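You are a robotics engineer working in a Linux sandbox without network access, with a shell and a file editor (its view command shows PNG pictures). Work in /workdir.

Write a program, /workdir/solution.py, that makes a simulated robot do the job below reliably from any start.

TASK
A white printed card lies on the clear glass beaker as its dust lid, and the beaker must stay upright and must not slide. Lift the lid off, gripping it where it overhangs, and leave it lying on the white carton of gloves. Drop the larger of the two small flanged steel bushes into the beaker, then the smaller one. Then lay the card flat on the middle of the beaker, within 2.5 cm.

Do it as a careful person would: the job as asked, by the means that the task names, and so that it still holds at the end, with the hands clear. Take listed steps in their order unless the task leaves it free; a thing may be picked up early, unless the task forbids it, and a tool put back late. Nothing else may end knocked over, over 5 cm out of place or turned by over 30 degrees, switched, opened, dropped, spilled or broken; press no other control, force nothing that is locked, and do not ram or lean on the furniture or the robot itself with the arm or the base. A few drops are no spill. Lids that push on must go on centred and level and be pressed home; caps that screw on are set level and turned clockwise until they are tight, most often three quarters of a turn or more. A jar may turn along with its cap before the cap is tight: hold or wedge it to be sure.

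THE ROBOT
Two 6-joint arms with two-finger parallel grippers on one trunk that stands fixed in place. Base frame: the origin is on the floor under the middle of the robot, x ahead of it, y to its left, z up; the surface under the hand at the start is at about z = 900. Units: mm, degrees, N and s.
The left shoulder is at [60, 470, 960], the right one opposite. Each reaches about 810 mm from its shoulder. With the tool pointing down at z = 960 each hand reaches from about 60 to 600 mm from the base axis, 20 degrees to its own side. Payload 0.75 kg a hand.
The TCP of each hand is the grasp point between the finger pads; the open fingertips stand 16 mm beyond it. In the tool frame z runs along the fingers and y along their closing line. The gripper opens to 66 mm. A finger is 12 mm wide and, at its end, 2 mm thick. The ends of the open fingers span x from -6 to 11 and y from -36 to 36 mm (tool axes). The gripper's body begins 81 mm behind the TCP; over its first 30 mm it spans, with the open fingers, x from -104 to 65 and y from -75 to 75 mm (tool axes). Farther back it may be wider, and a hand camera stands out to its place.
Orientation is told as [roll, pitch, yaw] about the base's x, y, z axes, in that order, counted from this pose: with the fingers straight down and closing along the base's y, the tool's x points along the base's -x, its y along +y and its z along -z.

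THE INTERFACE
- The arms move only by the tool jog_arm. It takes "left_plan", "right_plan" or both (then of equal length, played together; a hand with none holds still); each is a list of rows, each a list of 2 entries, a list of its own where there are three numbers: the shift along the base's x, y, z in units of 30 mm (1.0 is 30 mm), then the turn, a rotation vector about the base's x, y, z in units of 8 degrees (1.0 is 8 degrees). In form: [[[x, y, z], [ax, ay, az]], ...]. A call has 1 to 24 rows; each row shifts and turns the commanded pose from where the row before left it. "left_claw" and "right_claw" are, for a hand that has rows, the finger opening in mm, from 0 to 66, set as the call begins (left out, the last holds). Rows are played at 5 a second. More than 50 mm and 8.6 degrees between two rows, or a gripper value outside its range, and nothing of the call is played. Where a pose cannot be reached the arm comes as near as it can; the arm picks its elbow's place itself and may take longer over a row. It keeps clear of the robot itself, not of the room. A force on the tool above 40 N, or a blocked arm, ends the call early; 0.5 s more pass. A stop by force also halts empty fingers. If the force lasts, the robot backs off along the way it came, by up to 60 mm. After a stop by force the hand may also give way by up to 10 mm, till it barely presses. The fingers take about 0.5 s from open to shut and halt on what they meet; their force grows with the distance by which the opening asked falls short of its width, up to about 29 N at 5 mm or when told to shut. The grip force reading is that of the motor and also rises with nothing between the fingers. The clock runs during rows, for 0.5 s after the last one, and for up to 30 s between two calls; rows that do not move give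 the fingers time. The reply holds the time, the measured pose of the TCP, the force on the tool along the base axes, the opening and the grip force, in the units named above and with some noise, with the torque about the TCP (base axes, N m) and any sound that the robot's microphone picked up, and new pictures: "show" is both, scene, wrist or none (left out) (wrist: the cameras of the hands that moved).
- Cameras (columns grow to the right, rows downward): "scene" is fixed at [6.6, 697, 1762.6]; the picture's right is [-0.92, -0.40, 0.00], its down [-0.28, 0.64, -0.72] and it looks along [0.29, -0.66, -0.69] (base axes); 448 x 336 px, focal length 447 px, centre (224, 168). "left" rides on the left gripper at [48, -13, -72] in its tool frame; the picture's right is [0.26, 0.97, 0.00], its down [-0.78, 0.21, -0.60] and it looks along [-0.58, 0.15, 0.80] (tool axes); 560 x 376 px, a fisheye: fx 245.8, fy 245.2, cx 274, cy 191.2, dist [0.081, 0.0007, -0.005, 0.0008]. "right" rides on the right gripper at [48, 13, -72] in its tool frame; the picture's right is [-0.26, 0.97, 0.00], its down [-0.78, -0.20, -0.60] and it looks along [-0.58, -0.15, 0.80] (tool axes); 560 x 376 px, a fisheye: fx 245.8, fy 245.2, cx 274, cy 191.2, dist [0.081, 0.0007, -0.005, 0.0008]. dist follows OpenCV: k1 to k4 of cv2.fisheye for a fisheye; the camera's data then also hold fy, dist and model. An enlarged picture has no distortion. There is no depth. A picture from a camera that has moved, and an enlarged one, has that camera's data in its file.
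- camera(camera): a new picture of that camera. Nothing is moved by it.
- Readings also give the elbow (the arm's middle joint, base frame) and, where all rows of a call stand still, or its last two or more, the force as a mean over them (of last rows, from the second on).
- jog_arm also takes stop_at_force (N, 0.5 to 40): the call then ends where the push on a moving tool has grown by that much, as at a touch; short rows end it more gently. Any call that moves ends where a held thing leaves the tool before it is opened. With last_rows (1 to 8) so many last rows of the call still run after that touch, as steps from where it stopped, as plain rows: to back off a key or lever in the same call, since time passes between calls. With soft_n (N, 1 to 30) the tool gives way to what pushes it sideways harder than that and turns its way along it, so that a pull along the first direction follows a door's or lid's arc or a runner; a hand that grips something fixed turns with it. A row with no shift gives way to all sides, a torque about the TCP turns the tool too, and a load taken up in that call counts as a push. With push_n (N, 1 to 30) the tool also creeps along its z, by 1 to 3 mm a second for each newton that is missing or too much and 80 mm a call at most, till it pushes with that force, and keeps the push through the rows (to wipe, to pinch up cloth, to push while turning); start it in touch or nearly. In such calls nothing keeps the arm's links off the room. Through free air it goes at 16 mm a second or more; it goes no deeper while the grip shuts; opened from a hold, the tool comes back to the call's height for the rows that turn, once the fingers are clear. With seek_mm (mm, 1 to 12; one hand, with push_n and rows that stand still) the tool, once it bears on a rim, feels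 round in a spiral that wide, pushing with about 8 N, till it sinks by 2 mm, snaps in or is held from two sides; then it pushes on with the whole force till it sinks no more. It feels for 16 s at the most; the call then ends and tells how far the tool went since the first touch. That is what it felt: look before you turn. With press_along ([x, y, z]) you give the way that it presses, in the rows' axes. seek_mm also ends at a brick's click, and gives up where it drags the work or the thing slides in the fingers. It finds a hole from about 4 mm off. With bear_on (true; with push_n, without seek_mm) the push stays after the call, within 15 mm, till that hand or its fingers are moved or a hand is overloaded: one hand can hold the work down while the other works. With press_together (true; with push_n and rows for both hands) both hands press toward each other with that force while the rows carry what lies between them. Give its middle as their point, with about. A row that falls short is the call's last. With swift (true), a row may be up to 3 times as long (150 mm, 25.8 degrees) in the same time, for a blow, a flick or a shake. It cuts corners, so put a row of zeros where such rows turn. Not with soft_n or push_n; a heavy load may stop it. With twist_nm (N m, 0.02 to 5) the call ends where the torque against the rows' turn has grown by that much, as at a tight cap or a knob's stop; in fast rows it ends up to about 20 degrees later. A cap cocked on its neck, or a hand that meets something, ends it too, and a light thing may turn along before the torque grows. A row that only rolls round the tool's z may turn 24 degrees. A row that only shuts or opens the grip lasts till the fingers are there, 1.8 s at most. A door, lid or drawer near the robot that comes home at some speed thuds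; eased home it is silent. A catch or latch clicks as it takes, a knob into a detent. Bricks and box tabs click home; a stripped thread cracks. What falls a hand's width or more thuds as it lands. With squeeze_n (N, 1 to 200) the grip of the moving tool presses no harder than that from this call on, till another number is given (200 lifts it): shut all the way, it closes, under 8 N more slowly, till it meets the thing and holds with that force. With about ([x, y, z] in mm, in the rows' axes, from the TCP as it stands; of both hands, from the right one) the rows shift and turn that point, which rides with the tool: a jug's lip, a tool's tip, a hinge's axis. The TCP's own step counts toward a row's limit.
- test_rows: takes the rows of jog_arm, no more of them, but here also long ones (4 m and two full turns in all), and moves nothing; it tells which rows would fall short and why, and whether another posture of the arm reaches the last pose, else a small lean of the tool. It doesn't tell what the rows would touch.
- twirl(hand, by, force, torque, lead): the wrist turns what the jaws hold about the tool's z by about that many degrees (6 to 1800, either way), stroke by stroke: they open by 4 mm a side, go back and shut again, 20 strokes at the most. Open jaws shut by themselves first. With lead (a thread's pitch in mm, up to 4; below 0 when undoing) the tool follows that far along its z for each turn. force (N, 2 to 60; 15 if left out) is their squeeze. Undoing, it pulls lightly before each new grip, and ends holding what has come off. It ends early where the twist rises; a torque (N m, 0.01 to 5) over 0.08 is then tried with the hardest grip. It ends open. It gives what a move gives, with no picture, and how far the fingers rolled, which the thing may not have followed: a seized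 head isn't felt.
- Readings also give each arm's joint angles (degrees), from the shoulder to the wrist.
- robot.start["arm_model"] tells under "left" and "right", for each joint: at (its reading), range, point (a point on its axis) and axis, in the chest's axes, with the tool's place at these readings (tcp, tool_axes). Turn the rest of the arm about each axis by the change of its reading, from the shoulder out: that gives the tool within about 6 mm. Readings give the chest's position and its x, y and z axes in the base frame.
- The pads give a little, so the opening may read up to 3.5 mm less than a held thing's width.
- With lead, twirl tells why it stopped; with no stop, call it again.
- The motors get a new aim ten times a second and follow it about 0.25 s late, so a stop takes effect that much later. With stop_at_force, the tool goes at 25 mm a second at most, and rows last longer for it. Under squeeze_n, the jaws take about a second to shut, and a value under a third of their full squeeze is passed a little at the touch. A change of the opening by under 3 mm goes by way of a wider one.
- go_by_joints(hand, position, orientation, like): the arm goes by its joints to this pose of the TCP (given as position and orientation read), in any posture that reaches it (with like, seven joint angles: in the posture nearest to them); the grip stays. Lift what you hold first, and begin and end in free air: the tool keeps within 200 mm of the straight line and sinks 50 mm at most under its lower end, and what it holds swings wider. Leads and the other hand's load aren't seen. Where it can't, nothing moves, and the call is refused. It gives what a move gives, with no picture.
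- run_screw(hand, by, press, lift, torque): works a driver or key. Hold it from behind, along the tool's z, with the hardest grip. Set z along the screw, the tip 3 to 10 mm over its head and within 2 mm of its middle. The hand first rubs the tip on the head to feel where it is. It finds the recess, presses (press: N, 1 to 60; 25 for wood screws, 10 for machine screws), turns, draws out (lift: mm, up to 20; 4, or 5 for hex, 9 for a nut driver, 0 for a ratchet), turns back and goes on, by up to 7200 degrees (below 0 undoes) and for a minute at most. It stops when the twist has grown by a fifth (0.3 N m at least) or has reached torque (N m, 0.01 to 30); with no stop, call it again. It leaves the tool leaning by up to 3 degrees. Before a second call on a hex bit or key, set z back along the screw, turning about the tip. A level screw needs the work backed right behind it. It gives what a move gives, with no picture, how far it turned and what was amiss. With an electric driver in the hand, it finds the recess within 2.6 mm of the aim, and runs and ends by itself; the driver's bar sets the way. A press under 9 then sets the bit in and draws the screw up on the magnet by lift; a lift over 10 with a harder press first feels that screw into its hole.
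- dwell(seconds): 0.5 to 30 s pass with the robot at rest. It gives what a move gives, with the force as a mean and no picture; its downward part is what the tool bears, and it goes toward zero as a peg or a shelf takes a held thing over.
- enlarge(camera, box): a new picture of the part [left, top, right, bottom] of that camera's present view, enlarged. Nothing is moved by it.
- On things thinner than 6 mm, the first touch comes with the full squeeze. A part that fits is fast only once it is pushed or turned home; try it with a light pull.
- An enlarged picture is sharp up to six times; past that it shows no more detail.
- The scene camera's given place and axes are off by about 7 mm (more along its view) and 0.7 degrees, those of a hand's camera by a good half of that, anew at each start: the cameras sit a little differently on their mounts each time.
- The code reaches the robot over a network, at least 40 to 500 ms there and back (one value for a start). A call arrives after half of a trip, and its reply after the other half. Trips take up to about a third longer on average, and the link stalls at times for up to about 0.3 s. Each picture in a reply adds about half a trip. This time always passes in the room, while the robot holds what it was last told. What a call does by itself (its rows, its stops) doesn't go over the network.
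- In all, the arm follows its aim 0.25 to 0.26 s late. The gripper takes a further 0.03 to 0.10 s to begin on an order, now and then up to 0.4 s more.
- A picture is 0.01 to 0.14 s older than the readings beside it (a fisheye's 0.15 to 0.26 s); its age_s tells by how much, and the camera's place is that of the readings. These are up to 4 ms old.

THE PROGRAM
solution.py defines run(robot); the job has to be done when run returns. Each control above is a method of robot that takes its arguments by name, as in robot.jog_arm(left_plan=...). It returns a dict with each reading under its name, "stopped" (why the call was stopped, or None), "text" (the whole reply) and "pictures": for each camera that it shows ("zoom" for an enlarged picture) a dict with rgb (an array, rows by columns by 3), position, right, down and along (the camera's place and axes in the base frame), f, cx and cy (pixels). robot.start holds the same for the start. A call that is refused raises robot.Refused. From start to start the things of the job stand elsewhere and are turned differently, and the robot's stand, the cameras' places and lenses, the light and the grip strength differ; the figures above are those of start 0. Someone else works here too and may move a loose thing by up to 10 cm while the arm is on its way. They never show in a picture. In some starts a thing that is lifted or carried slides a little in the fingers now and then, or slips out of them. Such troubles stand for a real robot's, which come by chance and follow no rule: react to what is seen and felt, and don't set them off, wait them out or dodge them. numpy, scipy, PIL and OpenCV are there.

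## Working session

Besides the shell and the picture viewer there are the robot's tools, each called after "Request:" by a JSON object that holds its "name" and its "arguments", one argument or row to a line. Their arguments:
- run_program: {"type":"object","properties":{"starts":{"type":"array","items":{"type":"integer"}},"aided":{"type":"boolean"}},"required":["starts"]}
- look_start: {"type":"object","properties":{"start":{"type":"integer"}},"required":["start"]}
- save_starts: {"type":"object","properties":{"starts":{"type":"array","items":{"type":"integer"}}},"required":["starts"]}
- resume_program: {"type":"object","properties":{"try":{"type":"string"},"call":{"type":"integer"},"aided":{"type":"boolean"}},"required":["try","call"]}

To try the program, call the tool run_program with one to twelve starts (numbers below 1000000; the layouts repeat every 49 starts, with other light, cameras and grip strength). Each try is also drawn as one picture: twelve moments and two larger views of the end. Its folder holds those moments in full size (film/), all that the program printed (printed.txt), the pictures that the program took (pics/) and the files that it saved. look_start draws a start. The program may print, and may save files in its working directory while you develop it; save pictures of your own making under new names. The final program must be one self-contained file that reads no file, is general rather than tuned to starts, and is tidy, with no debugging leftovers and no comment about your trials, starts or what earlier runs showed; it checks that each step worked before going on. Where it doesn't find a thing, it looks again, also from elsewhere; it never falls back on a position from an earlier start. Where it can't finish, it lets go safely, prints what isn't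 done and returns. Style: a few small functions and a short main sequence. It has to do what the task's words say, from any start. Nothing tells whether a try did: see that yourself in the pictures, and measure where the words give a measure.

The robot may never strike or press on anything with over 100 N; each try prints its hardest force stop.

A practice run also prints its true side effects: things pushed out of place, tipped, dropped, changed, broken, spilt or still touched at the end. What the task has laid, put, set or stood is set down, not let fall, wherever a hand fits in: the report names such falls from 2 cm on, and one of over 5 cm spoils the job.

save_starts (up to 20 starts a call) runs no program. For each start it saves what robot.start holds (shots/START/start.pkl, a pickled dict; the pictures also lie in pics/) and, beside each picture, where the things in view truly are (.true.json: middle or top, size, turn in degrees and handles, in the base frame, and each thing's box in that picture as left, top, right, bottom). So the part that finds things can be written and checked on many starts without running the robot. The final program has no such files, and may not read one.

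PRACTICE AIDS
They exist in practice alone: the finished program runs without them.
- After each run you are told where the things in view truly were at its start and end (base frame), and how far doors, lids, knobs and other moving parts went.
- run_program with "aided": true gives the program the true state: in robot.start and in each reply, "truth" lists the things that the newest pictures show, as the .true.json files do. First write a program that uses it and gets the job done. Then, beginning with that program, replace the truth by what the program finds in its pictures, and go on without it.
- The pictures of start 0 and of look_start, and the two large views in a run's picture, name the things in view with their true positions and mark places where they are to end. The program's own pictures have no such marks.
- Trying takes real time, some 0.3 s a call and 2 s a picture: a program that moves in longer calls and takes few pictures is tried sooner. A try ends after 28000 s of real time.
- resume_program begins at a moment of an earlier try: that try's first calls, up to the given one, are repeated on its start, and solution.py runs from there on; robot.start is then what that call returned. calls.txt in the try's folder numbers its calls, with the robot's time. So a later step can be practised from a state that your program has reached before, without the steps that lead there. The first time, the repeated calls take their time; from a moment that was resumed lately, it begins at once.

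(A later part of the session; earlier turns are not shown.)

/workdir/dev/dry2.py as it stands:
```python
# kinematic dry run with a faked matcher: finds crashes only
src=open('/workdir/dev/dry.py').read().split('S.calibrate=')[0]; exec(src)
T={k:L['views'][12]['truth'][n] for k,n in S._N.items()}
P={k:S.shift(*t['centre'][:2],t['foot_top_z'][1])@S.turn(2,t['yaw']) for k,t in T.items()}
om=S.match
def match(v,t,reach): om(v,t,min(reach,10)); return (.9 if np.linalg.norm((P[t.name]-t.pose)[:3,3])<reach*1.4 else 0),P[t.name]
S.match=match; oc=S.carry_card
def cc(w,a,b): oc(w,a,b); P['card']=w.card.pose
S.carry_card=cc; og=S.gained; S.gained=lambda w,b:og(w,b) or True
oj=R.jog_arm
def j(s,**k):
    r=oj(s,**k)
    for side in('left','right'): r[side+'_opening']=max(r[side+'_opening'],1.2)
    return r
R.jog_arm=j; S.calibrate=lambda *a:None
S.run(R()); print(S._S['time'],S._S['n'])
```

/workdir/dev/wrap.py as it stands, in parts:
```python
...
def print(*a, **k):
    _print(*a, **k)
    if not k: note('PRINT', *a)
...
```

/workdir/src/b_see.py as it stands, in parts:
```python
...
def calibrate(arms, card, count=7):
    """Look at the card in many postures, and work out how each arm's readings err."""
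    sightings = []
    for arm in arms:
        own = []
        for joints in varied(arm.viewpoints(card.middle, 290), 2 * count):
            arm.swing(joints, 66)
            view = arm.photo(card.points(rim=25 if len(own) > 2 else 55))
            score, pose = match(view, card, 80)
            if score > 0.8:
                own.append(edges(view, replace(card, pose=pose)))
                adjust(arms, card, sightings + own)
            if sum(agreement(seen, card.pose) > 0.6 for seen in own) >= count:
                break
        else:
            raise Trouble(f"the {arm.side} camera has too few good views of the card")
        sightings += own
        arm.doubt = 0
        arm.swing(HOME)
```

```bash
cd /workdir && cat src/e_main.py; cat dev/wrap.py; cat dev/sum2.sh
```

```text
# ---------------------------------------------------------------- finding

def survey(world):
    """Photograph the whole bench with both hands, from new angles each time."""
    views, aside = [], next(world.asides)
    for arm in world.arms:
        world.park(but=arm)
        for waist, (shoulder, elbow, wrist) in product((20, 55), ((-25, 88, 112), (15, 50, 112), (15, 50, 88))):
            arm.swing(np.array([(waist + aside) * arm.way, shoulder, elbow, 0, wrist, 0]), 66)
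            views.append(arm.photo())
    world.views = views


def inspect(world, thing):
    """Look for the thing near its pose, from two sides if need be. Gives the view that shows it, or None."""
    arm = world.nearest(thing)
    world.park(but=arm)
    for joints in varied(arm.viewpoints(thing.middle, 230 + 0.6 * thing.length), 2):
        arm.swing(joints, 66)
        view = arm.photo(thing.points(rim=110))
        score, pose = match(view, thing, 110)
        if score > thing.sure:
            thing.pose = pose
            return view


def guesses(world, thing, foot):
    """Where to look: at the thing's last place, where the last survey suggests it, and where a new one does."""
    if thing.pose is not None:
        yield thing.pose
    elif world.views:
        yield from candidates(world.views, thing, foot + thing.height)
    survey(world)
    yield from candidates(world.views, thing, foot + thing.height)


def seek(world, thing, foot=BENCH):
    """Search for a thing that stands by itself at this height. Gives the view that shows it, or None."""
    for pose in guesses(world, thing, foot):
        guess = replace(thing, pose=pose)
        if world.vacant(guess.middle, thing) and (view := inspect(world, guess)) and world.vacant(guess.middle, thing):
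            thing.pose = shift(z=foot + thing.height - guess.middle[Z]) @ guess.pose
            return view


def locate(world, thing, foot=BENCH):
    if view := seek(world, thing, foot):
        return view
    raise Trouble(f"the {thing.name} is nowhere to be seen")


def confirm(arm, thing):
    """Check from where the hand is that the thing has stayed in its place. Gives the small shift that is seen."""
    view = arm.photo(thing.points(rim=30))
    score, pose = match(view, thing, 10)
    pattern, _ = thing.marks or thing.outline()
    if score < 0.85 * thing.sure * view.shows(apply(thing.pose, pattern[None])).mean():
        raise Trouble(f"the {thing.name} is no longer where it was")
    return shift(*(pose - thing.pose)[:3, 3])


def find_card(world):
    """What the card lies on."""
    card, beaker, carton = world.card, world.beaker, world.carton
    for support in sorted((beaker, carton), key=lambda thing: thing.beside(card.middle)):
        if support is carton:
            locate(world, carton)
        card.pose = support.pose @ shift(z=card.height)
        if inspect(world, card):
            if support is beaker and beaker.beside(card.middle) > 0:
                beaker.pose = card.pose @ shift(z=-card.height)
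            return support
    raise Trouble("the card lies neither on the beaker nor on the carton")


def gained(world, before):
    """Whether the beaker holds something that it did not hold in this earlier view."""
    arm, beaker = before.arm, world.beaker
    world.park(but=arm)
    arm.swing(before.reading + arm.errors[:6])
    after = arm.photo(beaker.points(rim=30))
    floor, eye = apply(beaker.pose @ shift(z=15 - beaker.height), grid(33, 1)), after.camera()[:3, 3]
    mouth = eye + (floor - eye) * (beaker.middle - eye)[Z] / (floor - eye)[..., Z:]
    return (change(before, after, floor) * (abs(beaker.beside(mouth)) > 5)).max() > 0.05


# ---------------------------------------------------------------- the job

def prepare(world):
    """Calibrate the arms on the card, and find everything."""
    card, beaker, carton = world.card, world.beaker, world.carton
    if not card.marks:
        card.pose, world.views = None, []
        for arm in world.arms:
            arm.errors, arm.doubt = np.zeros(12), DOUBT
        locate(world, card, BENCH + beaker.height)
        world.park()
        calibrate(world.arms, card)
        learn(locate(world, card, BENCH + beaker.height), card, sure=0.56)
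        beaker.pose = card.pose @ shift(z=-card.height)
    for thing in (*world.bushes, carton):
        locate(world, thing)
    learn(locate(world, carton), carton, sure=0.25)
    world.clutter = map_clutter(world.views, [beaker, carton, *world.bushes])


def set_card_down(arm, poses, load):
    above, beside, under, held, lifted = poses
    arm.swing(arm.inverse(lifted), load=load)
    arm.glide(shift(z=12) @ held)
    arm.glide(held, 4, 3)
    arm.grip(CARD_JAWS)
    arm.glide(under, 4, 3)
    arm.glide(beside, 8, 9)
    arm.glide(above, 15, 9)


def carry_card(world, source, target):
    card = world.card
    arm, pick, lay, pose = plan_card(world, source, target)
    above, beside, under, held, lifted = pick
    load = [apply(inv(under), card.points())]
    world.park(but=arm)
    arm.swing(arm.inverse(above), CARD_JAWS)
    confirm(arm, card)
    arm.glide(beside, 12)
    arm.glide(under)
    arm.glide(held, 4, 3)
    arm.grasp(card, card.height, partial(set_card_down, arm, pick, load))
    arm.glide(lifted, 10, 9)
    arm.swing(arm.inverse(lay[-1]), load=load)
    confirm(arm, target)
    set_card_down(arm, lay, load)
    card.pose = pose


def lay_card(world, target, inside):
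    """See to it that the card lies on the target, with its middle at least this far inside the edge."""
    source = find_card(world)
    if source is not target:
        locate(world, target)
    if target.beside(world.card.middle) > -inside:
        carry_card(world, source, target)
        if find_card(world) is not target or target.beside(world.card.middle) > -inside:
            raise Trouble(f"the card does not lie squarely on the {target.name}")


def let_bush_go(arm, poses, jaws):
    above, down = poses
    arm.swing(arm.inverse(above))
    arm.glide(down)
    lost = arm.opening < EMPTY
    arm.grip(jaws)
    arm.glide(above, 10, 9)
    if lost:
        raise Trouble("a bush has slipped from the fingers")


def carry_bush(world, bush):
    from_above = locate(world, world.beaker)
    locate(world, bush)
    arm, pick, drop = plan_bush(world, bush)
    world.park(but=arm)
    arm.swing(arm.inverse(pick[0]), bush.width + 18)
    arm.glide(shift(z=40) @ pick[1], 20)
    pick = confirm(arm, bush) @ pick
    arm.glide(pick[1])
    arm.grasp(bush, bush.width, partial(let_bush_go, arm, pick, bush.width + 18))
    arm.glide(pick[0], 20, 9)
    arm.swing(arm.inverse(drop[0]))
    drop = confirm(arm, world.beaker) @ drop
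    world.before_drop = [arm.photo(world.beaker.points(rim=30)), from_above]
    let_bush_go(arm, drop, bush.width + 6)


def drop_bush(world, bush):
    """See to it that the bush is in the beaker: it shows there or, as one bush can hide the other, nowhere else."""
    if not any(gained(world, view) for view in world.before_drop):
        world.before_drop = []
        carry_bush(world, bush)
        if not any(gained(world, view) for view in world.before_drop) and seek(world, bush):
            raise Trouble(f"the {bush.name} has missed the beaker")
    bush.pose, world.before_drop = None, []


def persist(robot, world, step, *details):
    """Try a step until it has worked, a few times at most."""
    for _ in range(4):
        try:
            for arm in world.arms:
                arm.let_go()
            step(world, *details)
            return True
        except (Trouble, robot.Refused) as trouble:
            print(f"Trouble: {trouble}")
    return False


def run(robot):
    world = World(robot)
    large, small = world.bushes
    steps = [("find the things", prepare),
             ("lay the card on the carton", lay_card, world.carton, 10),
             ("drop the large bush into the beaker", drop_bush, large),
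             ("drop the small bush into the beaker", drop_bush, small),
             ("lay the card on the middle of the beaker", lay_card, world.beaker, 21)]
    while steps and persist(robot, world, *steps[0][1:]):
        steps.pop(0)
    persist(robot, world, World.park)
    print("Not done: " + "; ".join(step[0] for step in steps) if steps else "Done.")


# ======================= dev only
import pickle as _pk, time as _tm, traceback as _tb
np.set_printoptions(suppress=True, precision=1, linewidth=220)
_LOG, _S = [], {'truth': {}, 'time': 0, 'tag': ''}
_N = {'card': 'batch card', 'beaker': 'lab beaker', 'carton': 'box of nitrile gloves', 'large bush': 'large flanged bush', 'small bush': 'small flanged bush'}
def note(*a):
    with open('notes.txt', 'a') as f: print('%6.1f %4d' % (_S['time'], _tm.time() - _S.setdefault('t0', _tm.time())), *a, file=f)
def tpose(name):
    t = _S['truth'].get(_N[name])
    return None if t is None else shift(*t['centre'][:2], t['foot_top_z'][1]) @ turn(Z, t['yaw'])
def _see(r):
    for t in r.get('truth') or []:
        if t['name'] in _N.values():
            o = _S['truth'].get(t['name']); _S['truth'][t['name']] = t; l = _S.setdefault('last', {}).get(t['name'])
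            if l is None or norm(np.subtract(l['centre'], t['centre'])) > 1.5 or abs(l.get('tilt', 0) - t.get('tilt', 0)) > 2:
                _S['last'][t['name']] = t; note('        T', t['name'], t['centre'], t.get('yaw'), t.get('tilt'))
class _Spy:
    def __init__(s, robot): s.r = robot; s.start = robot.start; s.Refused = robot.Refused; s.n = 0; _see(robot.start)
    def __getattr__(s, k):
        def f(**kw):
            r = getattr(s.r, k)(**kw); s.n += 1; _S['n'] = s.n
            if 'time' in r: _S['time'] = r['time']
            if k == 'jog_arm':
                side = 'left' if 'left_plan' in kw else 'right'
                extra = {a: b for a, b in r.items() if not a.startswith(('left', 'right', 'chest', 'truth', 'text', 'pictures', 'time')) and b}
                txt = [l for l in r['text'].split('\n') if l and not l.startswith(('left_', 'right_', 'chest', 'time', 'truth', 'left joints', 'right joints'))]
                note('    #%d' % s.n, side[0], len(kw[side + '_plan']), 'claw', kw.get(side + '_claw'), r[side + '_position'], 'F', r[side + '_wrist_force'], 'open', r[side + '_opening'], r[side + '_gripper_force'], extra or '', txt or '')
            _see(r); return r
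        return f
_vi = View.__init__
def _view(s, arm, picture):
    _vi(s, arm, picture); s.n = _S.get('n', 0)
    _LOG.append(dict(n=s.n, tag=_S['tag'], side=arm.side, reading=s.reading, errors=arm.errors.copy(), opening=arm.opening, truth=dict(_S['truth']),
                     pic=dict(picture, rgb=cv2.imencode('.png', picture['rgb'])[1])))
View.__init__ = _view
def _fmt(v):
    if isinstance(v, np.ndarray) and v.shape == (4, 4): return '<%s %.1f>' % (v[:3, 3].round(1), atan(v[1, 0], v[0, 0]))
    if isinstance(v, Thing):
        t = tpose(v.name) if v.name in _N else None
        return v.name + ('' if v.pose is None else _fmt(v.pose) + ('' if t is None else ' ERR%s' % (v.pose - t)[:3, 3].round(1)))
    if isinstance(v, Arm): return v.side
    if isinstance(v, View): return 'view#%d' % v.n
    if isinstance(v, float): return '%.2f' % v
    if isinstance(v, (tuple, list)): return '(' + ', '.join(map(_fmt, v[:9])) + ')'
    if isinstance(v, np.ndarray) and v.size > 16: return '[..]'
    return str(v)[:100] if isinstance(v, (int, str, bool, np.ndarray, np.generic, type(None))) else '.'
def _trace(name, tag=True):
    if name not in globals(): return
    f = globals()[name]
    def g(*a, **k):
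        old = _S['tag']; t0 = _tm.process_time()
        if tag: _S['tag'] = name + ':' + ','.join(x.name for x in a if isinstance(x, Thing)); note('>', name, _fmt(a))
        try: r = f(*a, **k)
        except Trouble as e: note('!', name, 'TROUBLE', e); raise
        finally: _S['tag'] = old
        note('<', name, _fmt([x for x in a if isinstance(x, (Thing, Arm, View))]), '->', _fmt(r), 'cpu %.1f' % (_tm.process_time() - t0)); return r
    globals()[name] = g
_ai = Arm.__init__
def _arm(s, robot, side): _S.setdefault('arms', {})[side] = s; _ai(s, robot, side)
Arm.__init__ = _arm
_af = Arm.follow
def _follow(s, path, *a, **k):
    m = _af(s, path, *a, **k); note('      miss', (s.pose - s.forward(path[-1]))[:3, 3], 'q', s.joints.round(), 'dq', s.joints - path[-1]); return m
Arm.follow = _follow
for _n in 'match adjust'.split(): _trace(_n, False)
for _n in 'calibrate survey seek locate inspect confirm gained find_card plan_card lay_card plan_bush drop_bush'.split(): _trace(_n)
_print = print
def print(*a, **k):
    _print(*a, **k)
    if not k: note('PRINT', *a)
_run = run
def run(robot):
    try: _run(_Spy(robot))
    except Exception: note(_tb.format_exc()); print(_tb.format_exc()[-600:])
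    finally:
        cal = {k: a.errors for k, a in _S.get('arms', {}).items()}; note('cal', cal, 'cpu', _tm.process_time())
        _pk.dump(dict(start=robot.start, views=_LOG, cal=cal), open('log.pkl', 'wb'))
for d in "$@"; do echo -n "== ${d#runs/} "; awk '/< calibrate/{f=1} f' $d/notes.txt | grep -E "< match|< gained|PRINT|< confirm|< survey|GAIN" | sed -E 's/.*< match \(view#[0-9]+, ([a-z]{4}).*-> \(([0-9.-]+),.*/\1\2/; s/.*< confirm.*-> <\[ *([^]]*)\].*/C(\1)/; s/.*< gained.*-> ([A-Za-z]+).*/g\1/; s/.*PRINT//; s/.*< survey.*/SURVEY/; s/.*GAIN/G/; s/ +-?0\. *\)/)/; s/([a-z])0\./\1/' | tr '\n' ' ' | sed 's/  */ /g'; echo; done
```

```bash
cd /workdir && sed -i 's/            if score > 0.8:/            if score > card.sure:/' src/b_see.py && grep -n "card.sure" src/*.py && cat src/?_*.py dev/wrap.py > solution.py && cd dev && timeout 550 python dry2.py runs/012_start9 2>&1 | tail -5; python -c "
for n in [1000,1001,1002,1003,1004,1005,1006,1007,1008,1009,1010,1011]: print(n, n%49)"
```

```text
src/b_see.py:194:            if score > card.sure:
Done.
401.6999999999989 165
1000 20
1001 21
1002 22
1003 23
1004 24
1005 25
1006 26
1007 27
1008 28
1009 29
1010 30
1011 31
```

Request:
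{"name": "run_program", "arguments": {
  "starts": [1000,1001,1002,1003,1004,1005,1006,1007,1008,1009,1010,1011]
}}

```text
start 1000: the program ran to its end; ended at 609 s after 219 calls; force stops 0; side effects: none; picture: runs/019_start1000/film.png
truly, at the start (base frame, mm): batch card middle [491.0, 38.0, 996.0], turned -104.0 degrees; box of nitrile gloves middle [306.0, -282.0, 933.0], turned -1.0 degrees; large flanged bush middle [313.0, -106.0, 911.0], turned -100.0 degrees; lab beaker middle [493.0, 38.0, 947.0], turned 166.0 degrees; small flanged bush middle [311.0, 69.0, 910.0], turned -17.0 degrees; green pass bin middle [276.0, 350.0, 927.0], turned 90.0 degrees; green circuit board middle [532.0, -219.0, 910.0], turned 93.0 degrees; red reject bin middle [511.0, 180.0, 927.0], turned 90.0 degrees; green circuit board middle [532.0, -145.0, 910.0], turned 94.0 degrees; small silver module middle [531.0, -318.0, 918.0], turned 93.0 degrees; green circuit board middle [532.0, -71.0, 910.0], turned 86.0 degrees; blue board tray middle [561.0, -145.0, 904.0], turned 90.0 degrees; small silver module middle [531.0, -373.0, 918.0], turned 91.0 degrees; green circuit board middle [590.0, -145.0, 910.0], turned 91.0 degrees; green circuit board middle [590.0, -71.0, 910.0], turned 92.0 degrees; small silver module middle [531.0, -428.0, 918.0], turned 89.0 degrees
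truly, at the end (base frame, mm): batch card middle [492.0, 39.0, 996.0], turned -88.0 degrees; box of nitrile gloves middle [306.0, -282.0, 933.0], turned -1.0 degrees; large flanged bush middle [489.0, 55.0, 915.0], turned -80.0 degrees; lab beaker middle [492.0, 38.0, 947.0], turned 166.0 degrees; small flanged bush middle [493.0, 38.0, 916.0], turned 4.0 degrees; green pass bin middle [276.0, 350.0, 927.0], turned 90.0 degrees; small silver module middle [531.0, -483.0, 918.0], turned 87.0 degrees; small silver module middle [531.0, -428.0, 918.0], turned 89.0 degrees; small silver module middle [531.0, -373.0, 918.0], turned 91.0 degrees; ink pad middle [551.0, 455.0, 908.0], turned -90.0 degrees; small silver module middle [531.0, -318.0, 918.0], turned 93.0 degrees; black module tray middle [561.0, -400.0, 906.0], turned 90.0 degrees; small silver module middle [591.0, -483.0, 918.0], turned 88.0 degrees; small silver module middle [591.0, -428.0, 918.0], turned 90.0 degrees; small silver module middle [591.0, -373.0, 918.0], turned 92.0 degrees; rubber stamp middle [616.0, 295.0, 936.0], turned 94.0 degrees
truly, parts that move: bench scale tare button slides from 0 (shut) to 2 (open) mm: -0 at the start, -0 to -0 on the way, -0 at the end; gauge plunger slides from 0 (shut) to 20 (open) mm: -0 at the start, -0 to -0 on the way, -0 at the end; tools drawer slides from 0 (shut) to 340 (open) mm: 0 at the start, 0 to 0 on the way, 0 at the end; marking press lever turns from 0 (shut) to 80 (open) degrees: -0 at the start, -0 to -0 on the way, -0 at the end; press ram slides from -1 (shut) to 52 (open) mm: -0 at the start, -0 to -0 on the way, -0 at the end
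Done.

start 1001: the program ran to its end; ended at 694 s after 248 calls; force stops 0; side effects: none; picture: runs/019_start1001/film.png
truly, at the start (base frame, mm): batch card middle [545.0, 1.0, 996.0], turned -73.0 degrees; box of nitrile gloves middle [427.0, -353.0, 933.0], turned -104.0 degrees; large flanged bush middle [310.0, -78.0, 911.0], turned -112.0 degrees; lab beaker middle [547.0, 2.0, 947.0], turned -163.0 degrees; small flanged bush middle [290.0, -11.0, 910.0], turned -123.0 degrees; green pass bin middle [362.0, 300.0, 927.0], turned 90.0 degrees; bench brush middle [450.0, 610.0, 917.0], turned 175.0 degrees; ink pad middle [637.0, 405.0, 908.0], turned -90.0 degrees; cleaning sponge middle [620.0, 610.0, 916.0]
truly, at the end (base frame, mm): batch card middle [546.0, 2.0, 996.0], turned -88.0 degrees; box of nitrile gloves middle [427.0, -353.0, 933.0], turned -104.0 degrees; large flanged bush middle [558.0, 6.0, 915.0], turned -122.0 degrees; lab beaker middle [547.0, 2.0, 947.0], turned -163.0 degrees; small flanged bush middle [546.0, -15.0, 914.0], turned -12.0 degrees; green pass bin middle [362.0, 300.0, 927.0], turned 90.0 degrees; small silver module middle [617.0, -477.0, 918.0], turned 89.0 degrees; small silver module middle [617.0, -422.0, 918.0], turned 91.0 degrees; ink pad middle [637.0, 405.0, 908.0], turned -90.0 degrees; small silver module middle [617.0, -532.0, 918.0], turned 87.0 degrees; small silver module middle [617.0, -367.0, 918.0], turned 93.0 degrees; cleaning sponge middle [620.0, 610.0, 916.0]
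truly, parts that move: bench scale tare button slides from 0 (shut) to 2 (open) mm: -0 at the start, -0 to -0 on the way, -0 at the end; marking press lever turns from 0 (shut) to 80 (open) degrees: -0 at the start, -0 to -0 on the way, -0 at the end; press ram slides from -1 (shut) to 52 (open) mm: -0 at the start, -0 to -0 on the way, -0 at the end; tools drawer slides from 0 (shut) to 340 (open) mm: 0 at the start, 0 to 0 on the way, 0 at the end; shims drawer slides from 0 (shut) to 340 (open) mm: 0 at the start, 0 to 0 on the way, 0 at the end; gauge plunger slides from 0 (shut) to 20 (open) mm: -0 at the start, -0 to -0 on the way, -0 at the end; spares drawer slides from 0 (shut) to 340 (open) mm: 0 at the start, 0 to 0 on the way, 0 at the end; packing drawer slides from 0 (shut) to 340 (open) mm: 0 at the start, 0 to 0 on the way, 0 at the end
Trouble: the large bush is no longer where it was
Done.

start 1002: the program ran to its end; ended at 626 s after 229 calls; force stops 0; side effects: none; picture: runs/019_start1002/film.png
truly, at the start (base frame, mm): batch card middle [559.0, 36.0, 996.0], turned 79.0 degrees; box of nitrile gloves middle [393.0, -372.0, 933.0], turned -171.0 degrees; large flanged bush middle [340.0, -34.0, 911.0], turned 23.0 degrees; lab beaker middle [557.0, 36.0, 947.0], turned -11.0 degrees; small flanged bush middle [356.0, -85.0, 910.0], turned 103.0 degrees; green pass bin middle [374.0, 350.0, 927.0], turned 90.0 degrees; bench brush middle [450.0, 660.0, 917.0], turned 175.0 degrees; ink pad middle [649.0, 455.0, 908.0], turned -90.0 degrees; green circuit board middle [630.0, -219.0, 910.0], turned 93.0 degrees; green circuit board middle [630.0, -145.0, 910.0], turned 94.0 degrees; small silver module middle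 [629.0, -318.0, 918.0], turned 93.0 degrees; shims drawer middle [442.0, -215.0, 763.0], slid to 0.0 (shut 0.0, open 340.0); green circuit board middle [630.0, -71.0, 910.0], turned 86.0 degrees
truly, at the end (base frame, mm): batch card middle [560.0, 39.0, 996.0], turned 78.0 degrees; box of nitrile gloves middle [393.0, -372.0, 933.0], turned -171.0 degrees; large flanged bush middle [572.0, 34.0, 915.0], turned 17.0 degrees; lab beaker middle [557.0, 36.0, 947.0], turned -11.0 degrees; small flanged bush middle [553.0, 56.0, 914.0], turned 164.0 degrees; green pass bin middle [374.0, 350.0, 927.0], turned 90.0 degrees; small silver module middle [629.0, -483.0, 918.0], turned 87.0 degrees; small silver module middle [629.0, -428.0, 918.0], turned 89.0 degrees; ink pad middle [649.0, 455.0, 908.0], turned -90.0 degrees; small silver module middle [629.0, -373.0, 918.0], turned 91.0 degrees; small silver module middle [629.0, -318.0, 918.0], turned 93.0 degrees
truly, parts that move: shims drawer slides from 0 (shut) to 340 (open) mm: 0 at the start, 0 to 0 on the way, 0 at the end; tools drawer slides from 0 (shut) to 340 (open) mm: 0 at the start, 0 to 0 on the way, 0 at the end; gauge plunger slides from 0 (shut) to 20 (open) mm: -0 at the start, -0 to -0 on the way, -0 at the end; bench scale tare button slides from 0 (shut) to 2 (open) mm: -0 at the start, -0 to -0 on the way, -0 at the end; marking press lever turns from 0 (shut) to 80 (open) degrees: -0 at the start, -0 to -0 on the way, -0 at the end; press ram slides from -1 (shut) to 52 (open) mm: -0 at the start, -0 to -0 on the way, -0 at the end; spares drawer slides from 0 (shut) to 340 (open) mm: 0 at the start, 0 to 0 on the way, 0 at the end
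Done.

start 1003: the program ran to its end; ended at 574 s after 205 calls; force stops 0; side effects: none; picture: runs/019_start1003/film.png
truly, at the start (base frame, mm): batch card middle [481.0, -122.0, 996.0], turned 94.0 degrees; box of nitrile gloves middle [362.0, -326.0, 933.0], turned -177.0 degrees; large flanged bush middle [336.0, -144.0, 911.0], turned 109.0 degrees; lab beaker middle [479.0, -122.0, 947.0], turned 4.0 degrees; small flanged bush middle [253.0, 151.0, 910.0], turned 56.0 degrees; green pass bin middle [350.0, 372.0, 927.0], turned 90.0 degrees; bench brush middle [400.0, 660.0, 917.0], turned 175.0 degrees; ink pad middle [625.0, 477.0, 908.0], turned -90.0 degrees; cleaning sponge middle [570.0, 660.0, 916.0]; small silver module middle [605.0, -295.0, 918.0], turned 93.0 degrees; green circuit board middle [606.0, -197.0, 910.0], turned 93.0 degrees; shims drawer middle [392.0, -215.0, 763.0], slid to 0.0 (shut 0.0, open 340.0); small silver module middle [605.0, -350.0, 918.0], turned 91.0 degrees; green circuit board middle [606.0, -123.0, 910.0], turned 94.0 degrees
truly, at the end (base frame, mm): batch card middle [481.0, -123.0, 996.0], turned 94.0 degrees; box of nitrile gloves middle [362.0, -326.0, 933.0], turned -177.0 degrees; large flanged bush middle [496.0, -117.0, 915.0], turned 136.0 degrees; lab beaker middle [479.0, -122.0, 947.0], turned 4.0 degrees; small flanged bush middle [478.0, -123.0, 916.0], turned 37.0 degrees; small silver module middle [605.0, -460.0, 918.0], turned 87.0 degrees; small silver module middle [605.0, -405.0, 918.0], turned 89.0 degrees; small silver module middle [605.0, -350.0, 918.0], turned 91.0 degrees; small silver module middle [605.0, -295.0, 918.0], turned 93.0 degrees
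truly, parts that move: shims drawer slides from 0 (shut) to 340 (open) mm: 0 at the start, 0 to 0 on the way, 0 at the end; tools drawer slides from 0 (shut) to 340 (open) mm: 0 at the start, 0 to 0 on the way, 0 at the end; gauge plunger slides from 0 (shut) to 20 (open) mm: -0 at the start, -0 to -0 on the way, -0 at the end; marking press lever turns from 0 (shut) to 80 (open) degrees: -0 at the start, -0 to -0 on the way, -0 at the end; height gauge slide slides from 0 (shut) to 80 (open) mm: 80 at the start, 80 to 80 on the way, 80 at the end; press ram slides from -1 (shut) to 52 (open) mm: -0 at the start, -0 to -0 on the way, -0 at the end; bench scale tare button slides from 0 (shut) to 2 (open) mm: -0 at the start, -0 to -0 on the way, -0 at the end; packing drawer slides from 0 (shut) to 340 (open) mm: 0 at the start, 0 to 0 on the way, 0 at the end
Done.

start 1004: the program ran to its end; ended at 667 s after 246 calls; force stops 0; side effects: none; picture: runs/019_start1004/film.png
truly, at the start (base frame, mm): batch card middle [552.0, 28.0, 996.0], turned -86.0 degrees; box of nitrile gloves middle [369.0, -309.0, 933.0], turned -59.0 degrees; large flanged bush middle [243.0, -106.0, 911.0], turned -1.0 degrees; lab beaker middle [554.0, 28.0, 947.0], turned -176.0 degrees; small flanged bush middle [269.0, 113.0, 910.0], turned -141.0 degrees; green pass bin middle [304.0, 350.0, 927.0], turned 90.0 degrees; green circuit board middle [560.0, -219.0, 910.0], turned 93.0 degrees; green circuit board middle [560.0, -145.0, 910.0], turned 94.0 degrees; red reject bin middle [539.0, 180.0, 927.0], turned 90.0 degrees; green circuit board middle [560.0, -71.0, 910.0], turned 86.0 degrees; small silver module middle [559.0, -318.0, 918.0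], turned 93.0 degrees; blue board tray middle [589.0, -145.0, 904.0], turned 90.0 degrees; small silver module middle [559.0, -373.0, 918.0], turned 91.0 degrees; green circuit board middle [618.0, -145.0, 910.0], turned 91.0 degrees; shims drawer middle [392.0, -215.0, 763.0], slid to 0.0 (shut 0.0, open 340.0); green circuit board middle [618.0, -71.0, 910.0], turned 92.0 degrees
truly, at the end (base frame, mm): batch card middle [553.0, 29.0, 996.0], turned -161.0 degrees; box of nitrile gloves middle [369.0, -309.0, 933.0], turned -59.0 degrees; large flanged bush middle [542.0, 40.0, 917.0], turned -65.0 degrees; lab beaker middle [554.0, 28.0, 947.0], turned -176.0 degrees; small flanged bush middle [567.0, 16.0, 914.0], turned -117.0 degrees; green pass bin middle [304.0, 350.0, 927.0], turned 90.0 degrees; bench brush middle [400.0, 660.0, 917.0], turned 175.0 degrees; small silver module middle [559.0, -483.0, 918.0], turned 87.0 degrees; small silver module middle [559.0, -428.0, 918.0], turned 89.0 degrees; ink pad middle [579.0, 455.0, 908.0], turned -90.0 degrees; small silver module middle [559.0, -373.0, 918.0], turned 91.0 degrees; small silver module middle [559.0, -318.0, 918.0], turned 93.0 degrees; black module tray middle [589.0, -400.0, 906.0], turned 90.0 degrees; small silver module middle [619.0, -483.0, 918.0], turned 88.0 degrees; small silver module middle [619.0, -428.0, 918.0], turned 90.0 degrees; small silver module middle [619.0, -373.0, 918.0], turned 92.0 degrees
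truly, parts that move: shims drawer slides from 0 (shut) to 340 (open) mm: 0 at the start, 0 to 0 on the way, 0 at the end; bench scale tare button slides from 0 (shut) to 2 (open) mm: -0 at the start, -0 to -0 on the way, -0 at the end; gauge plunger slides from 0 (shut) to 20 (open) mm: -0 at the start, -0 to -0 on the way, -0 at the end; marking press lever turns from 0 (shut) to 80 (open) degrees: -0 at the start, -0 to -0 on the way, -0 at the end; tools drawer slides from 0 (shut) to 340 (open) mm: 0 at the start, 0 to 0 on the way, 0 at the end; press ram slides from -1 (shut) to 52 (open) mm: -0 at the start, -0 to -0 on the way, -0 at the end; spares drawer slides from 0 (shut) to 340 (open) mm: 0 at the start, 0 to 0 on the way, 0 at the end
Trouble: the large bush is no longer where it was
Done.

start 1005: the program ran to its end; ended at 660 s after 210 calls; force stops 0; side effects: none; picture: runs/019_start1005/film.png
truly, at the start (base frame, mm): batch card middle [485.0, 39.0, 996.0], turned -57.0 degrees; box of nitrile gloves middle [338.0, -349.0, 933.0], turned 6.0 degrees; large flanged bush middle [231.0, 37.0, 911.0], turned -2.0 degrees; lab beaker middle [486.0, 40.0, 947.0], turned -147.0 degrees; small flanged bush middle [379.0, 86.0, 910.0], turned -115.0 degrees; green pass bin middle [312.0, 350.0, 927.0], turned 90.0 degrees; green circuit board middle [568.0, -145.0, 910.0], turned 94.0 degrees; green circuit board middle [568.0, -219.0, 910.0], turned 93.0 degrees; red reject bin middle [547.0, 180.0, 927.0], turned 90.0 degrees; green circuit board middle [568.0, -71.0, 910.0], turned 86.0 degrees; small silver module middle [567.0, -318.0, 918.0], turned 93.0 degrees; blue board tray middle [597.0, -145.0, 904.0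], turned 90.0 degrees; small silver module middle [567.0, -373.0, 918.0], turned 91.0 degrees; green circuit board middle [626.0, -145.0, 910.0], turned 91.0 degrees; shims drawer middle [392.0, -215.0, 763.0], slid to 0.0 (shut 0.0, open 340.0); green circuit board middle [626.0, -71.0, 910.0], turned 92.0 degrees
truly, at the end (base frame, mm): batch card middle [486.0, 39.0, 996.0], turned -57.0 degrees; box of nitrile gloves middle [338.0, -349.0, 933.0], turned 6.0 degrees; large flanged bush middle [494.0, 26.0, 916.0], turned 21.0 degrees; lab beaker middle [487.0, 39.0, 947.0], turned -147.0 degrees; small flanged bush middle [473.0, 48.0, 913.0], turned -136.0 degrees; green pass bin middle [312.0, 350.0, 927.0], turned 90.0 degrees; bench brush middle [400.0, 660.0, 917.0], turned 175.0 degrees; small silver module middle [567.0, -483.0, 918.0], turned 87.0 degrees; small silver module middle [567.0, -428.0, 918.0], turned 89.0 degrees; ink pad middle [587.0, 455.0, 908.0], turned -90.0 degrees; small silver module middle [567.0, -373.0, 918.0], turned 91.0 degrees; small silver module middle [567.0, -318.0, 918.0], turned 93.0 degrees; black module tray middle [597.0, -400.0, 906.0], turned 90.0 degrees; small silver module middle [627.0, -483.0, 918.0], turned 88.0 degrees; small silver module middle [627.0, -428.0, 918.0], turned 90.0 degrees; small silver module middle [627.0, -373.0, 918.0], turned 92.0 degrees
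truly, parts that move: shims drawer slides from 0 (shut) to 340 (open) mm: 0 at the start, 0 to 0 on the way, 0 at the end; bench scale tare button slides from 0 (shut) to 2 (open) mm: -0 at the start, -0 to -0 on the way, -0 at the end; gauge plunger slides from 0 (shut) to 20 (open) mm: -0 at the start, -0 to -0 on the way, -0 at the end; marking press lever turns from 0 (shut) to 80 (open) degrees: -0 at the start, -0 to -0 on the way, -0 at the end; tools drawer slides from 0 (shut) to 340 (open) mm: 0 at the start, 0 to 0 on the way, 0 at the end; press ram slides from -1 (shut) to 52 (open) mm: -0 at the start, -0 to -0 on the way, -0 at the end; packing drawer slides from 0 (shut) to 340 (open) mm: 0 at the start, 0 to 0 on the way, 0 at the end
Done.

start 1006: the program ran to its end; ended at 638 s after 214 calls; force stops 0; side effects: none; picture: runs/019_start1006/film.png
truly, at the start (base frame, mm): batch card middle [516.0, -27.0, 996.0], turned 76.0 degrees; box of nitrile gloves middle [408.0, -213.0, 933.0], turned -119.0 degrees; large flanged bush middle [336.0, 19.0, 911.0], turned -160.0 degrees; lab beaker middle [514.0, -27.0, 947.0], turned -14.0 degrees; small flanged bush middle [316.0, 91.0, 910.0], turned -152.0 degrees; green pass bin middle [350.0, 378.0, 927.0], turned 90.0 degrees; bench brush middle [400.0, 660.0, 917.0], turned 175.0 degrees; green circuit board middle [606.0, -191.0, 910.0], turned 93.0 degrees; ink pad middle [625.0, 483.0, 908.0], turned -90.0 degrees; green circuit board middle [606.0, -117.0, 910.0], turned 94.0 degrees; small silver module middle [605.0, -289.0, 918.0], turned 93.0 degrees; cleaning sponge middle [570.0, 660.0, 916.0]; shims drawer middle [392.0, -215.0, 763.0], slid to 0.0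 (shut 0.0, open 340.0); green circuit board middle [606.0, -43.0, 910.0], turned 86.0 degrees; small silver module middle [605.0, -345.0, 918.0], turned 91.0 degrees; blue board tray middle [635.0, -117.0, 904.0], turned 90.0 degrees
truly, at the end (base frame, mm): batch card middle [517.0, -25.0, 996.0], turned 76.0 degrees; box of nitrile gloves middle [408.0, -213.0, 933.0], turned -119.0 degrees; large flanged bush middle [526.0, -16.0, 915.0], turned 179.0 degrees; lab beaker middle [514.0, -26.0, 947.0], turned -14.0 degrees; small flanged bush middle [526.0, -41.0, 913.0], turned -69.0 degrees; green pass bin middle [350.0, 378.0, 927.0], turned 90.0 degrees; small silver module middle [605.0, -455.0, 918.0], turned 87.0 degrees; small silver module middle [605.0, -400.0, 918.0], turned 89.0 degrees; ink pad middle [625.0, 483.0, 908.0], turned -90.0 degrees; small silver module middle [605.0, -345.0, 918.0], turned 91.0 degrees; small silver module middle [605.0, -289.0, 918.0], turned 93.0 degrees; black module tray middle [635.0, -372.0, 906.0], turned 90.0 degrees; small silver module middle [665.0, -455.0, 918.0], turned 88.0 degrees
truly, parts that move: shims drawer slides from 0 (shut) to 340 (open) mm: 0 at the start, 0 to 0 on the way, 0 at the end; tools drawer slides from 0 (shut) to 340 (open) mm: 0 at the start, 0 to 0 on the way, 0 at the end; bench scale tare button slides from 0 (shut) to 2 (open) mm: -0 at the start, -0 to -0 on the way, -0 at the end; gauge plunger slides from 0 (shut) to 20 (open) mm: -0 at the start, -0 to -0 on the way, -0 at the end; marking press lever turns from 0 (shut) to 80 (open) degrees: -0 at the start, -0 to -0 on the way, -0 at the end; press ram slides from -1 (shut) to 52 (open) mm: -0 at the start, -0 to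 -0 on the way, -0 at the end; height gauge slide slides from 0 (shut) to 80 (open) mm: 80 at the start, 80 to 80 on the way, 80 at the end; packing drawer slides from 0 (shut) to 340 (open) mm: 0 at the start, 0 to 0 on the way, 0 at the end
Done.

start 1007: the simulator could not run this start; take another

start 1008: the program ran to its end; ended at 593 s after 209 calls; force stops 0; side effects: none; picture: runs/019_start1008/film.png
truly, at the start (base frame, mm): batch card middle [495.0, 3.0, 996.0], turned 178.0 degrees; box of nitrile gloves middle [412.0, -288.0, 933.0], turned 32.0 degrees; large flanged bush middle [395.0, -12.0, 911.0], turned -30.0 degrees; lab beaker middle [495.0, 1.0, 947.0], turned 88.0 degrees; small flanged bush middle [308.0, -46.0, 910.0], turned -96.0 degrees; green pass bin middle [398.0, 400.0, 927.0], turned 90.0 degrees; bench brush middle [400.0, 710.0, 917.0], turned 175.0 degrees; shims drawer middle [392.0, -165.0, 763.0], slid to 0.0 (shut 0.0, open 340.0); cleaning sponge middle [570.0, 710.0, 916.0]; ink pad middle [673.0, 505.0, 908.0], turned -90.0 degrees
truly, at the end (base frame, mm): batch card middle [496.0, 6.0, 996.0], turned 177.0 degrees; box of nitrile gloves middle [412.0, -288.0, 933.0], turned 32.0 degrees; large flanged bush middle [503.0, -6.0, 915.0], turned -29.0 degrees; lab beaker middle [495.0, 1.0, 947.0], turned 88.0 degrees; small flanged bush middle [497.0, 19.0, 913.0], turned 164.0 degrees; green pass bin middle [398.0, 400.0, 927.0], turned 90.0 degrees; small silver module middle [653.0, -433.0, 918.0], turned 87.0 degrees
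truly, parts that move: shims drawer slides from 0 (shut) to 340 (open) mm: 0 at the start, 0 to 0 on the way, 0 at the end; tools drawer slides from 0 (shut) to 340 (open) mm: 0 at the start, 0 to 0 on the way, 0 at the end; gauge plunger slides from 0 (shut) to 20 (open) mm: -0 at the start, -0 to -0 on the way, -0 at the end; marking press lever turns from 0 (shut) to 80 (open) degrees: -0 at the start, -0 to -0 on the way, -0 at the end; press ram slides from -1 (shut) to 52 (open) mm: -0 at the start, -0 to -0 on the way, -0 at the end; height gauge slide slides from 0 (shut) to 80 (open) mm: 80 at the start, 80 to 80 on the way, 80 at the end; bench scale tare button slides from 0 (shut) to 2 (open) mm: -0 at the start, -0 to -0 on the way, -0 at the end
Done.

start 1009: the program ran to its end; ended at 624 s after 221 calls; force stops 0; side effects: none; picture: runs/019_start1009/film.png
truly, at the start (base frame, mm): batch card middle [503.0, 1.0, 996.0], turned 150.0 degrees; box of nitrile gloves middle [413.0, -337.0, 933.0], turned 0.0 degrees; large flanged bush middle [261.0, -183.0, 911.0], turned -76.0 degrees; lab beaker middle [502.0, -1.0, 947.0], turned 60.0 degrees; small flanged bush middle [275.0, 59.0, 910.0], turned 151.0 degrees; bench brush middle [400.0, 610.0, 917.0], turned 175.0 degrees; green pass bin middle [313.0, 300.0, 927.0], turned 90.0 degrees; ink pad middle [588.0, 405.0, 908.0], turned -90.0 degrees; green circuit board middle [569.0, -195.0, 910.0], turned 94.0 degrees; green circuit board middle [569.0, -269.0, 910.0], turned 93.0 degrees; cleaning sponge middle [570.0, 610.0, 916.0]; green circuit board middle [569.0, -121.0, 910.0], turned 86.0 degrees; small silver module middle [568.0, -368.0, 918.0], turned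 93.0 degrees; blue board tray middle [598.0, -195.0, 904.0], turned 90.0 degrees; shims drawer middle [392.0, -265.0, 763.0], slid to 0.0 (shut 0.0, open 340.0); small silver module middle [568.0, -423.0, 918.0], turned 91.0 degrees
truly, at the end (base frame, mm): batch card middle [504.0, 4.0, 996.0], turned 150.0 degrees; box of nitrile gloves middle [413.0, -337.0, 933.0], turned 0.0 degrees; large flanged bush middle [510.0, 15.0, 915.0], turned -99.0 degrees; lab beaker middle [502.0, 0.0, 947.0], turned 60.0 degrees; small flanged bush middle [507.0, -16.0, 914.0], turned 4.0 degrees; green pass bin middle [313.0, 300.0, 927.0], turned 90.0 degrees; small silver module middle [568.0, -478.0, 918.0], turned 89.0 degrees; small silver module middle [568.0, -423.0, 918.0], turned 91.0 degrees; small silver module middle [568.0, -533.0, 918.0], turned 87.0 degrees; small silver module middle [568.0, -368.0, 918.0], turned 93.0 degrees; ink pad middle [588.0, 405.0, 908.0], turned -90.0 degrees; black module tray middle [598.0, -450.0, 906.0], turned 90.0 degrees; small silver module middle [628.0, -478.0, 918.0], turned 90.0 degrees; small silver module middle [628.0, -423.0, 918.0], turned 92.0 degrees; small silver module middle [628.0, -533.0, 918.0], turned 88.0 degrees; green circuit board middle [569.0, -269.0, 910.0], turned 93.0 degrees
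truly, parts that move: shims drawer slides from 0 (shut) to 340 (open) mm: 0 at the start, 0 to 0 on the way, 0 at the end; bench scale tare button slides from 0 (shut) to 2 (open) mm: -0 at the start, -0 to -0 on the way, -0 at the end; gauge plunger slides from 0 (shut) to 20 (open) mm: -0 at the start, -0 to -0 on the way, -0 at the end; tools drawer slides from 0 (shut) to 340 (open) mm: 0 at the start, 0 to 0 on the way, 0 at the end; press ram slides from -1 (shut) to 52 (open) mm: -0 at the start, -0 to -0 on the way, -0 at the end; height gauge slide slides from 0 (shut) to 80 (open) mm: 80 at the start, 80 to 80 on the way, 80 at the end; marking press lever turns from 0 (shut) to 80 (open) degrees: -0 at the start, -0 to -0 on the way, -0 at the end
Done.

start 1010: the program ran to its end; ended at 603 s after 211 calls; force stops 0; side effects: none; picture: runs/019_start1010/film.png
truly, at the start (base frame, mm): batch card middle [583.0, 174.0, 996.0], turned -19.0 degrees; box of nitrile gloves middle [364.0, -216.0, 933.0], turned -95.0 degrees; large flanged bush middle [368.0, 43.0, 911.0], turned 171.0 degrees; lab beaker middle [584.0, 176.0, 947.0], turned -109.0 degrees; small flanged bush middle [247.0, 178.0, 910.0], turned 71.0 degrees; green pass bin middle [350.0, 482.0, 927.0], turned 90.0 degrees; small silver module middle [605.0, -351.0, 918.0], turned 87.0 degrees; red reject bin middle [585.0, 312.0, 927.0], turned 90.0 degrees; small silver module middle [605.0, -296.0, 918.0], turned 89.0 degrees; green circuit board middle [606.0, 61.0, 910.0], turned 86.0 degrees; tools drawer middle [392.0, 326.0, 763.0], slid to 0.0 (shut 0.0, open 340.0)
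truly, at the end (base frame, mm): batch card middle [584.0, 173.0, 996.0], turned 10.0 degrees; box of nitrile gloves middle [364.0, -216.0, 933.0], turned -95.0 degrees; large flanged bush middle [596.0, 169.0, 915.0], turned -170.0 degrees; lab beaker middle [584.0, 176.0, 947.0], turned -109.0 degrees; small flanged bush middle [595.0, 169.0, 937.0], turned 113.0 degrees; green pass bin middle [350.0, 482.0, 927.0], turned 90.0 degrees; small silver module middle [605.0, -351.0, 918.0], turned 87.0 degrees; red reject bin middle [585.0, 312.0, 927.0], turned 90.0 degrees; ink pad middle [625.0, 587.0, 908.0], turned -90.0 degrees; small silver module middle [605.0, -296.0, 918.0], turned 89.0 degrees
truly, parts that move: tools drawer slides from 0 (shut) to 340 (open) mm: 0 at the start, 0 to 0 on the way, 0 at the end; blue program key slides from 0 (shut) to 4 (open) mm: -0 at the start, -0 to -0 on the way, -0 at the end; green test key slides from 0 (shut) to 4 (open) mm: -0 at the start, -0 to -0 on the way, -0 at the end; shims drawer slides from 0 (shut) to 340 (open) mm: 0 at the start, 0 to 0 on the way, 0 at the end; marking press lever turns from 0 (shut) to 80 (open) degrees: -0 at the start, -0 to -0 on the way, -0 at the end; gauge plunger slides from 0 (shut) to 20 (open) mm: -0 at the start, -0 to -0 on the way, -0 at the end; press ram slides from -1 (shut) to 52 (open) mm: -0 at the start, -0 to -0 on the way, -0 at the end; height gauge slide slides from 0 (shut) to 80 (open) mm: 80 at the start, 80 to 80 on the way, 80 at the end
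Done.

start 1011: the program ran to its end; ended at 641 s after 230 calls; force stops 0; side effects: none; picture: runs/019_start1011/film.png
truly, at the start (base frame, mm): batch card middle [481.0, 49.0, 996.0], turned -86.0 degrees; box of nitrile gloves middle [338.0, -291.0, 933.0], turned 179.0 degrees; large flanged bush middle [276.0, -170.0, 911.0], turned 51.0 degrees; lab beaker middle [483.0, 49.0, 947.0], turned -176.0 degrees; small flanged bush middle [351.0, -86.0, 910.0], turned 79.0 degrees; green pass bin middle [325.0, 350.0, 927.0], turned 90.0 degrees; bench brush middle [400.0, 660.0, 917.0], turned 175.0 degrees; green circuit board middle [581.0, -145.0, 910.0], turned 94.0 degrees; green circuit board middle [581.0, -219.0, 910.0], turned 93.0 degrees; ink pad middle [600.0, 455.0, 908.0], turned -90.0 degrees; green circuit board middle [581.0, -71.0, 910.0], turned 86.0 degrees; small silver module middle [580.0, -318.0, 918.0], turned 93.0 degrees; blue board tray middle [610.0, -145.0, 904.0], turned 90.0 degrees; cleaning sponge middle [570.0, 660.0, 916.0]; small silver module middle [580.0, -373.0, 918.0], turned 91.0 degrees; green circuit board middle [639.0, -145.0, 910.0], turned 91.0 degrees
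truly, at the end (base frame, mm): batch card middle [479.0, 52.0, 996.0], turned -87.0 degrees; box of nitrile gloves middle [338.0, -291.0, 933.0], turned 179.0 degrees; large flanged bush middle [497.0, 53.0, 915.0], turned 42.0 degrees; lab beaker middle [483.0, 49.0, 947.0], turned -176.0 degrees; small flanged bush middle [463.0, 49.0, 913.0], turned 61.0 degrees; green pass bin middle [325.0, 350.0, 927.0], turned 90.0 degrees; small silver module middle [580.0, -483.0, 918.0], turned 87.0 degrees; small silver module middle [580.0, -428.0, 918.0], turned 89.0 degrees; small silver module middle [580.0, -373.0, 918.0], turned 91.0 degrees; ink pad middle [600.0, 455.0, 908.0], turned -90.0 degrees; small silver module middle [580.0, -318.0, 918.0], turned 93.0 degrees; black module tray middle [610.0, -400.0, 906.0], turned 90.0 degrees; small silver module middle [640.0, -483.0, 918.0], turned 88.0 degrees; small silver module middle [640.0, -428.0, 918.0], turned 90.0 degrees; small silver module middle [640.0, -373.0, 918.0], turned 92.0 degrees
truly, parts that move: shims drawer slides from 0 (shut) to 340 (open) mm: 0 at the start, 0 to 0 on the way, 0 at the end; bench scale tare button slides from 0 (shut) to 2 (open) mm: -0 at the start, -0 to -0 on the way, -0 at the end; gauge plunger slides from 0 (shut) to 20 (open) mm: -0 at the start, -0 to -0 on the way, -0 at the end; marking press lever turns from 0 (shut) to 80 (open) degrees: -0 at the start, -0 to -0 on the way, -0 at the end; press ram slides from -1 (shut) to 52 (open) mm: -0 at the start, -0 to -0 on the way, -0 at the end; tools drawer slides from 0 (shut) to 340 (open) mm: 0 at the start, 0 to 0 on the way, 0 at the end; height gauge slide slides from 0 (shut) to 80 (open) mm: 80 at the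 start, 80 to 80 on the way, 80 at the end
Done.
```

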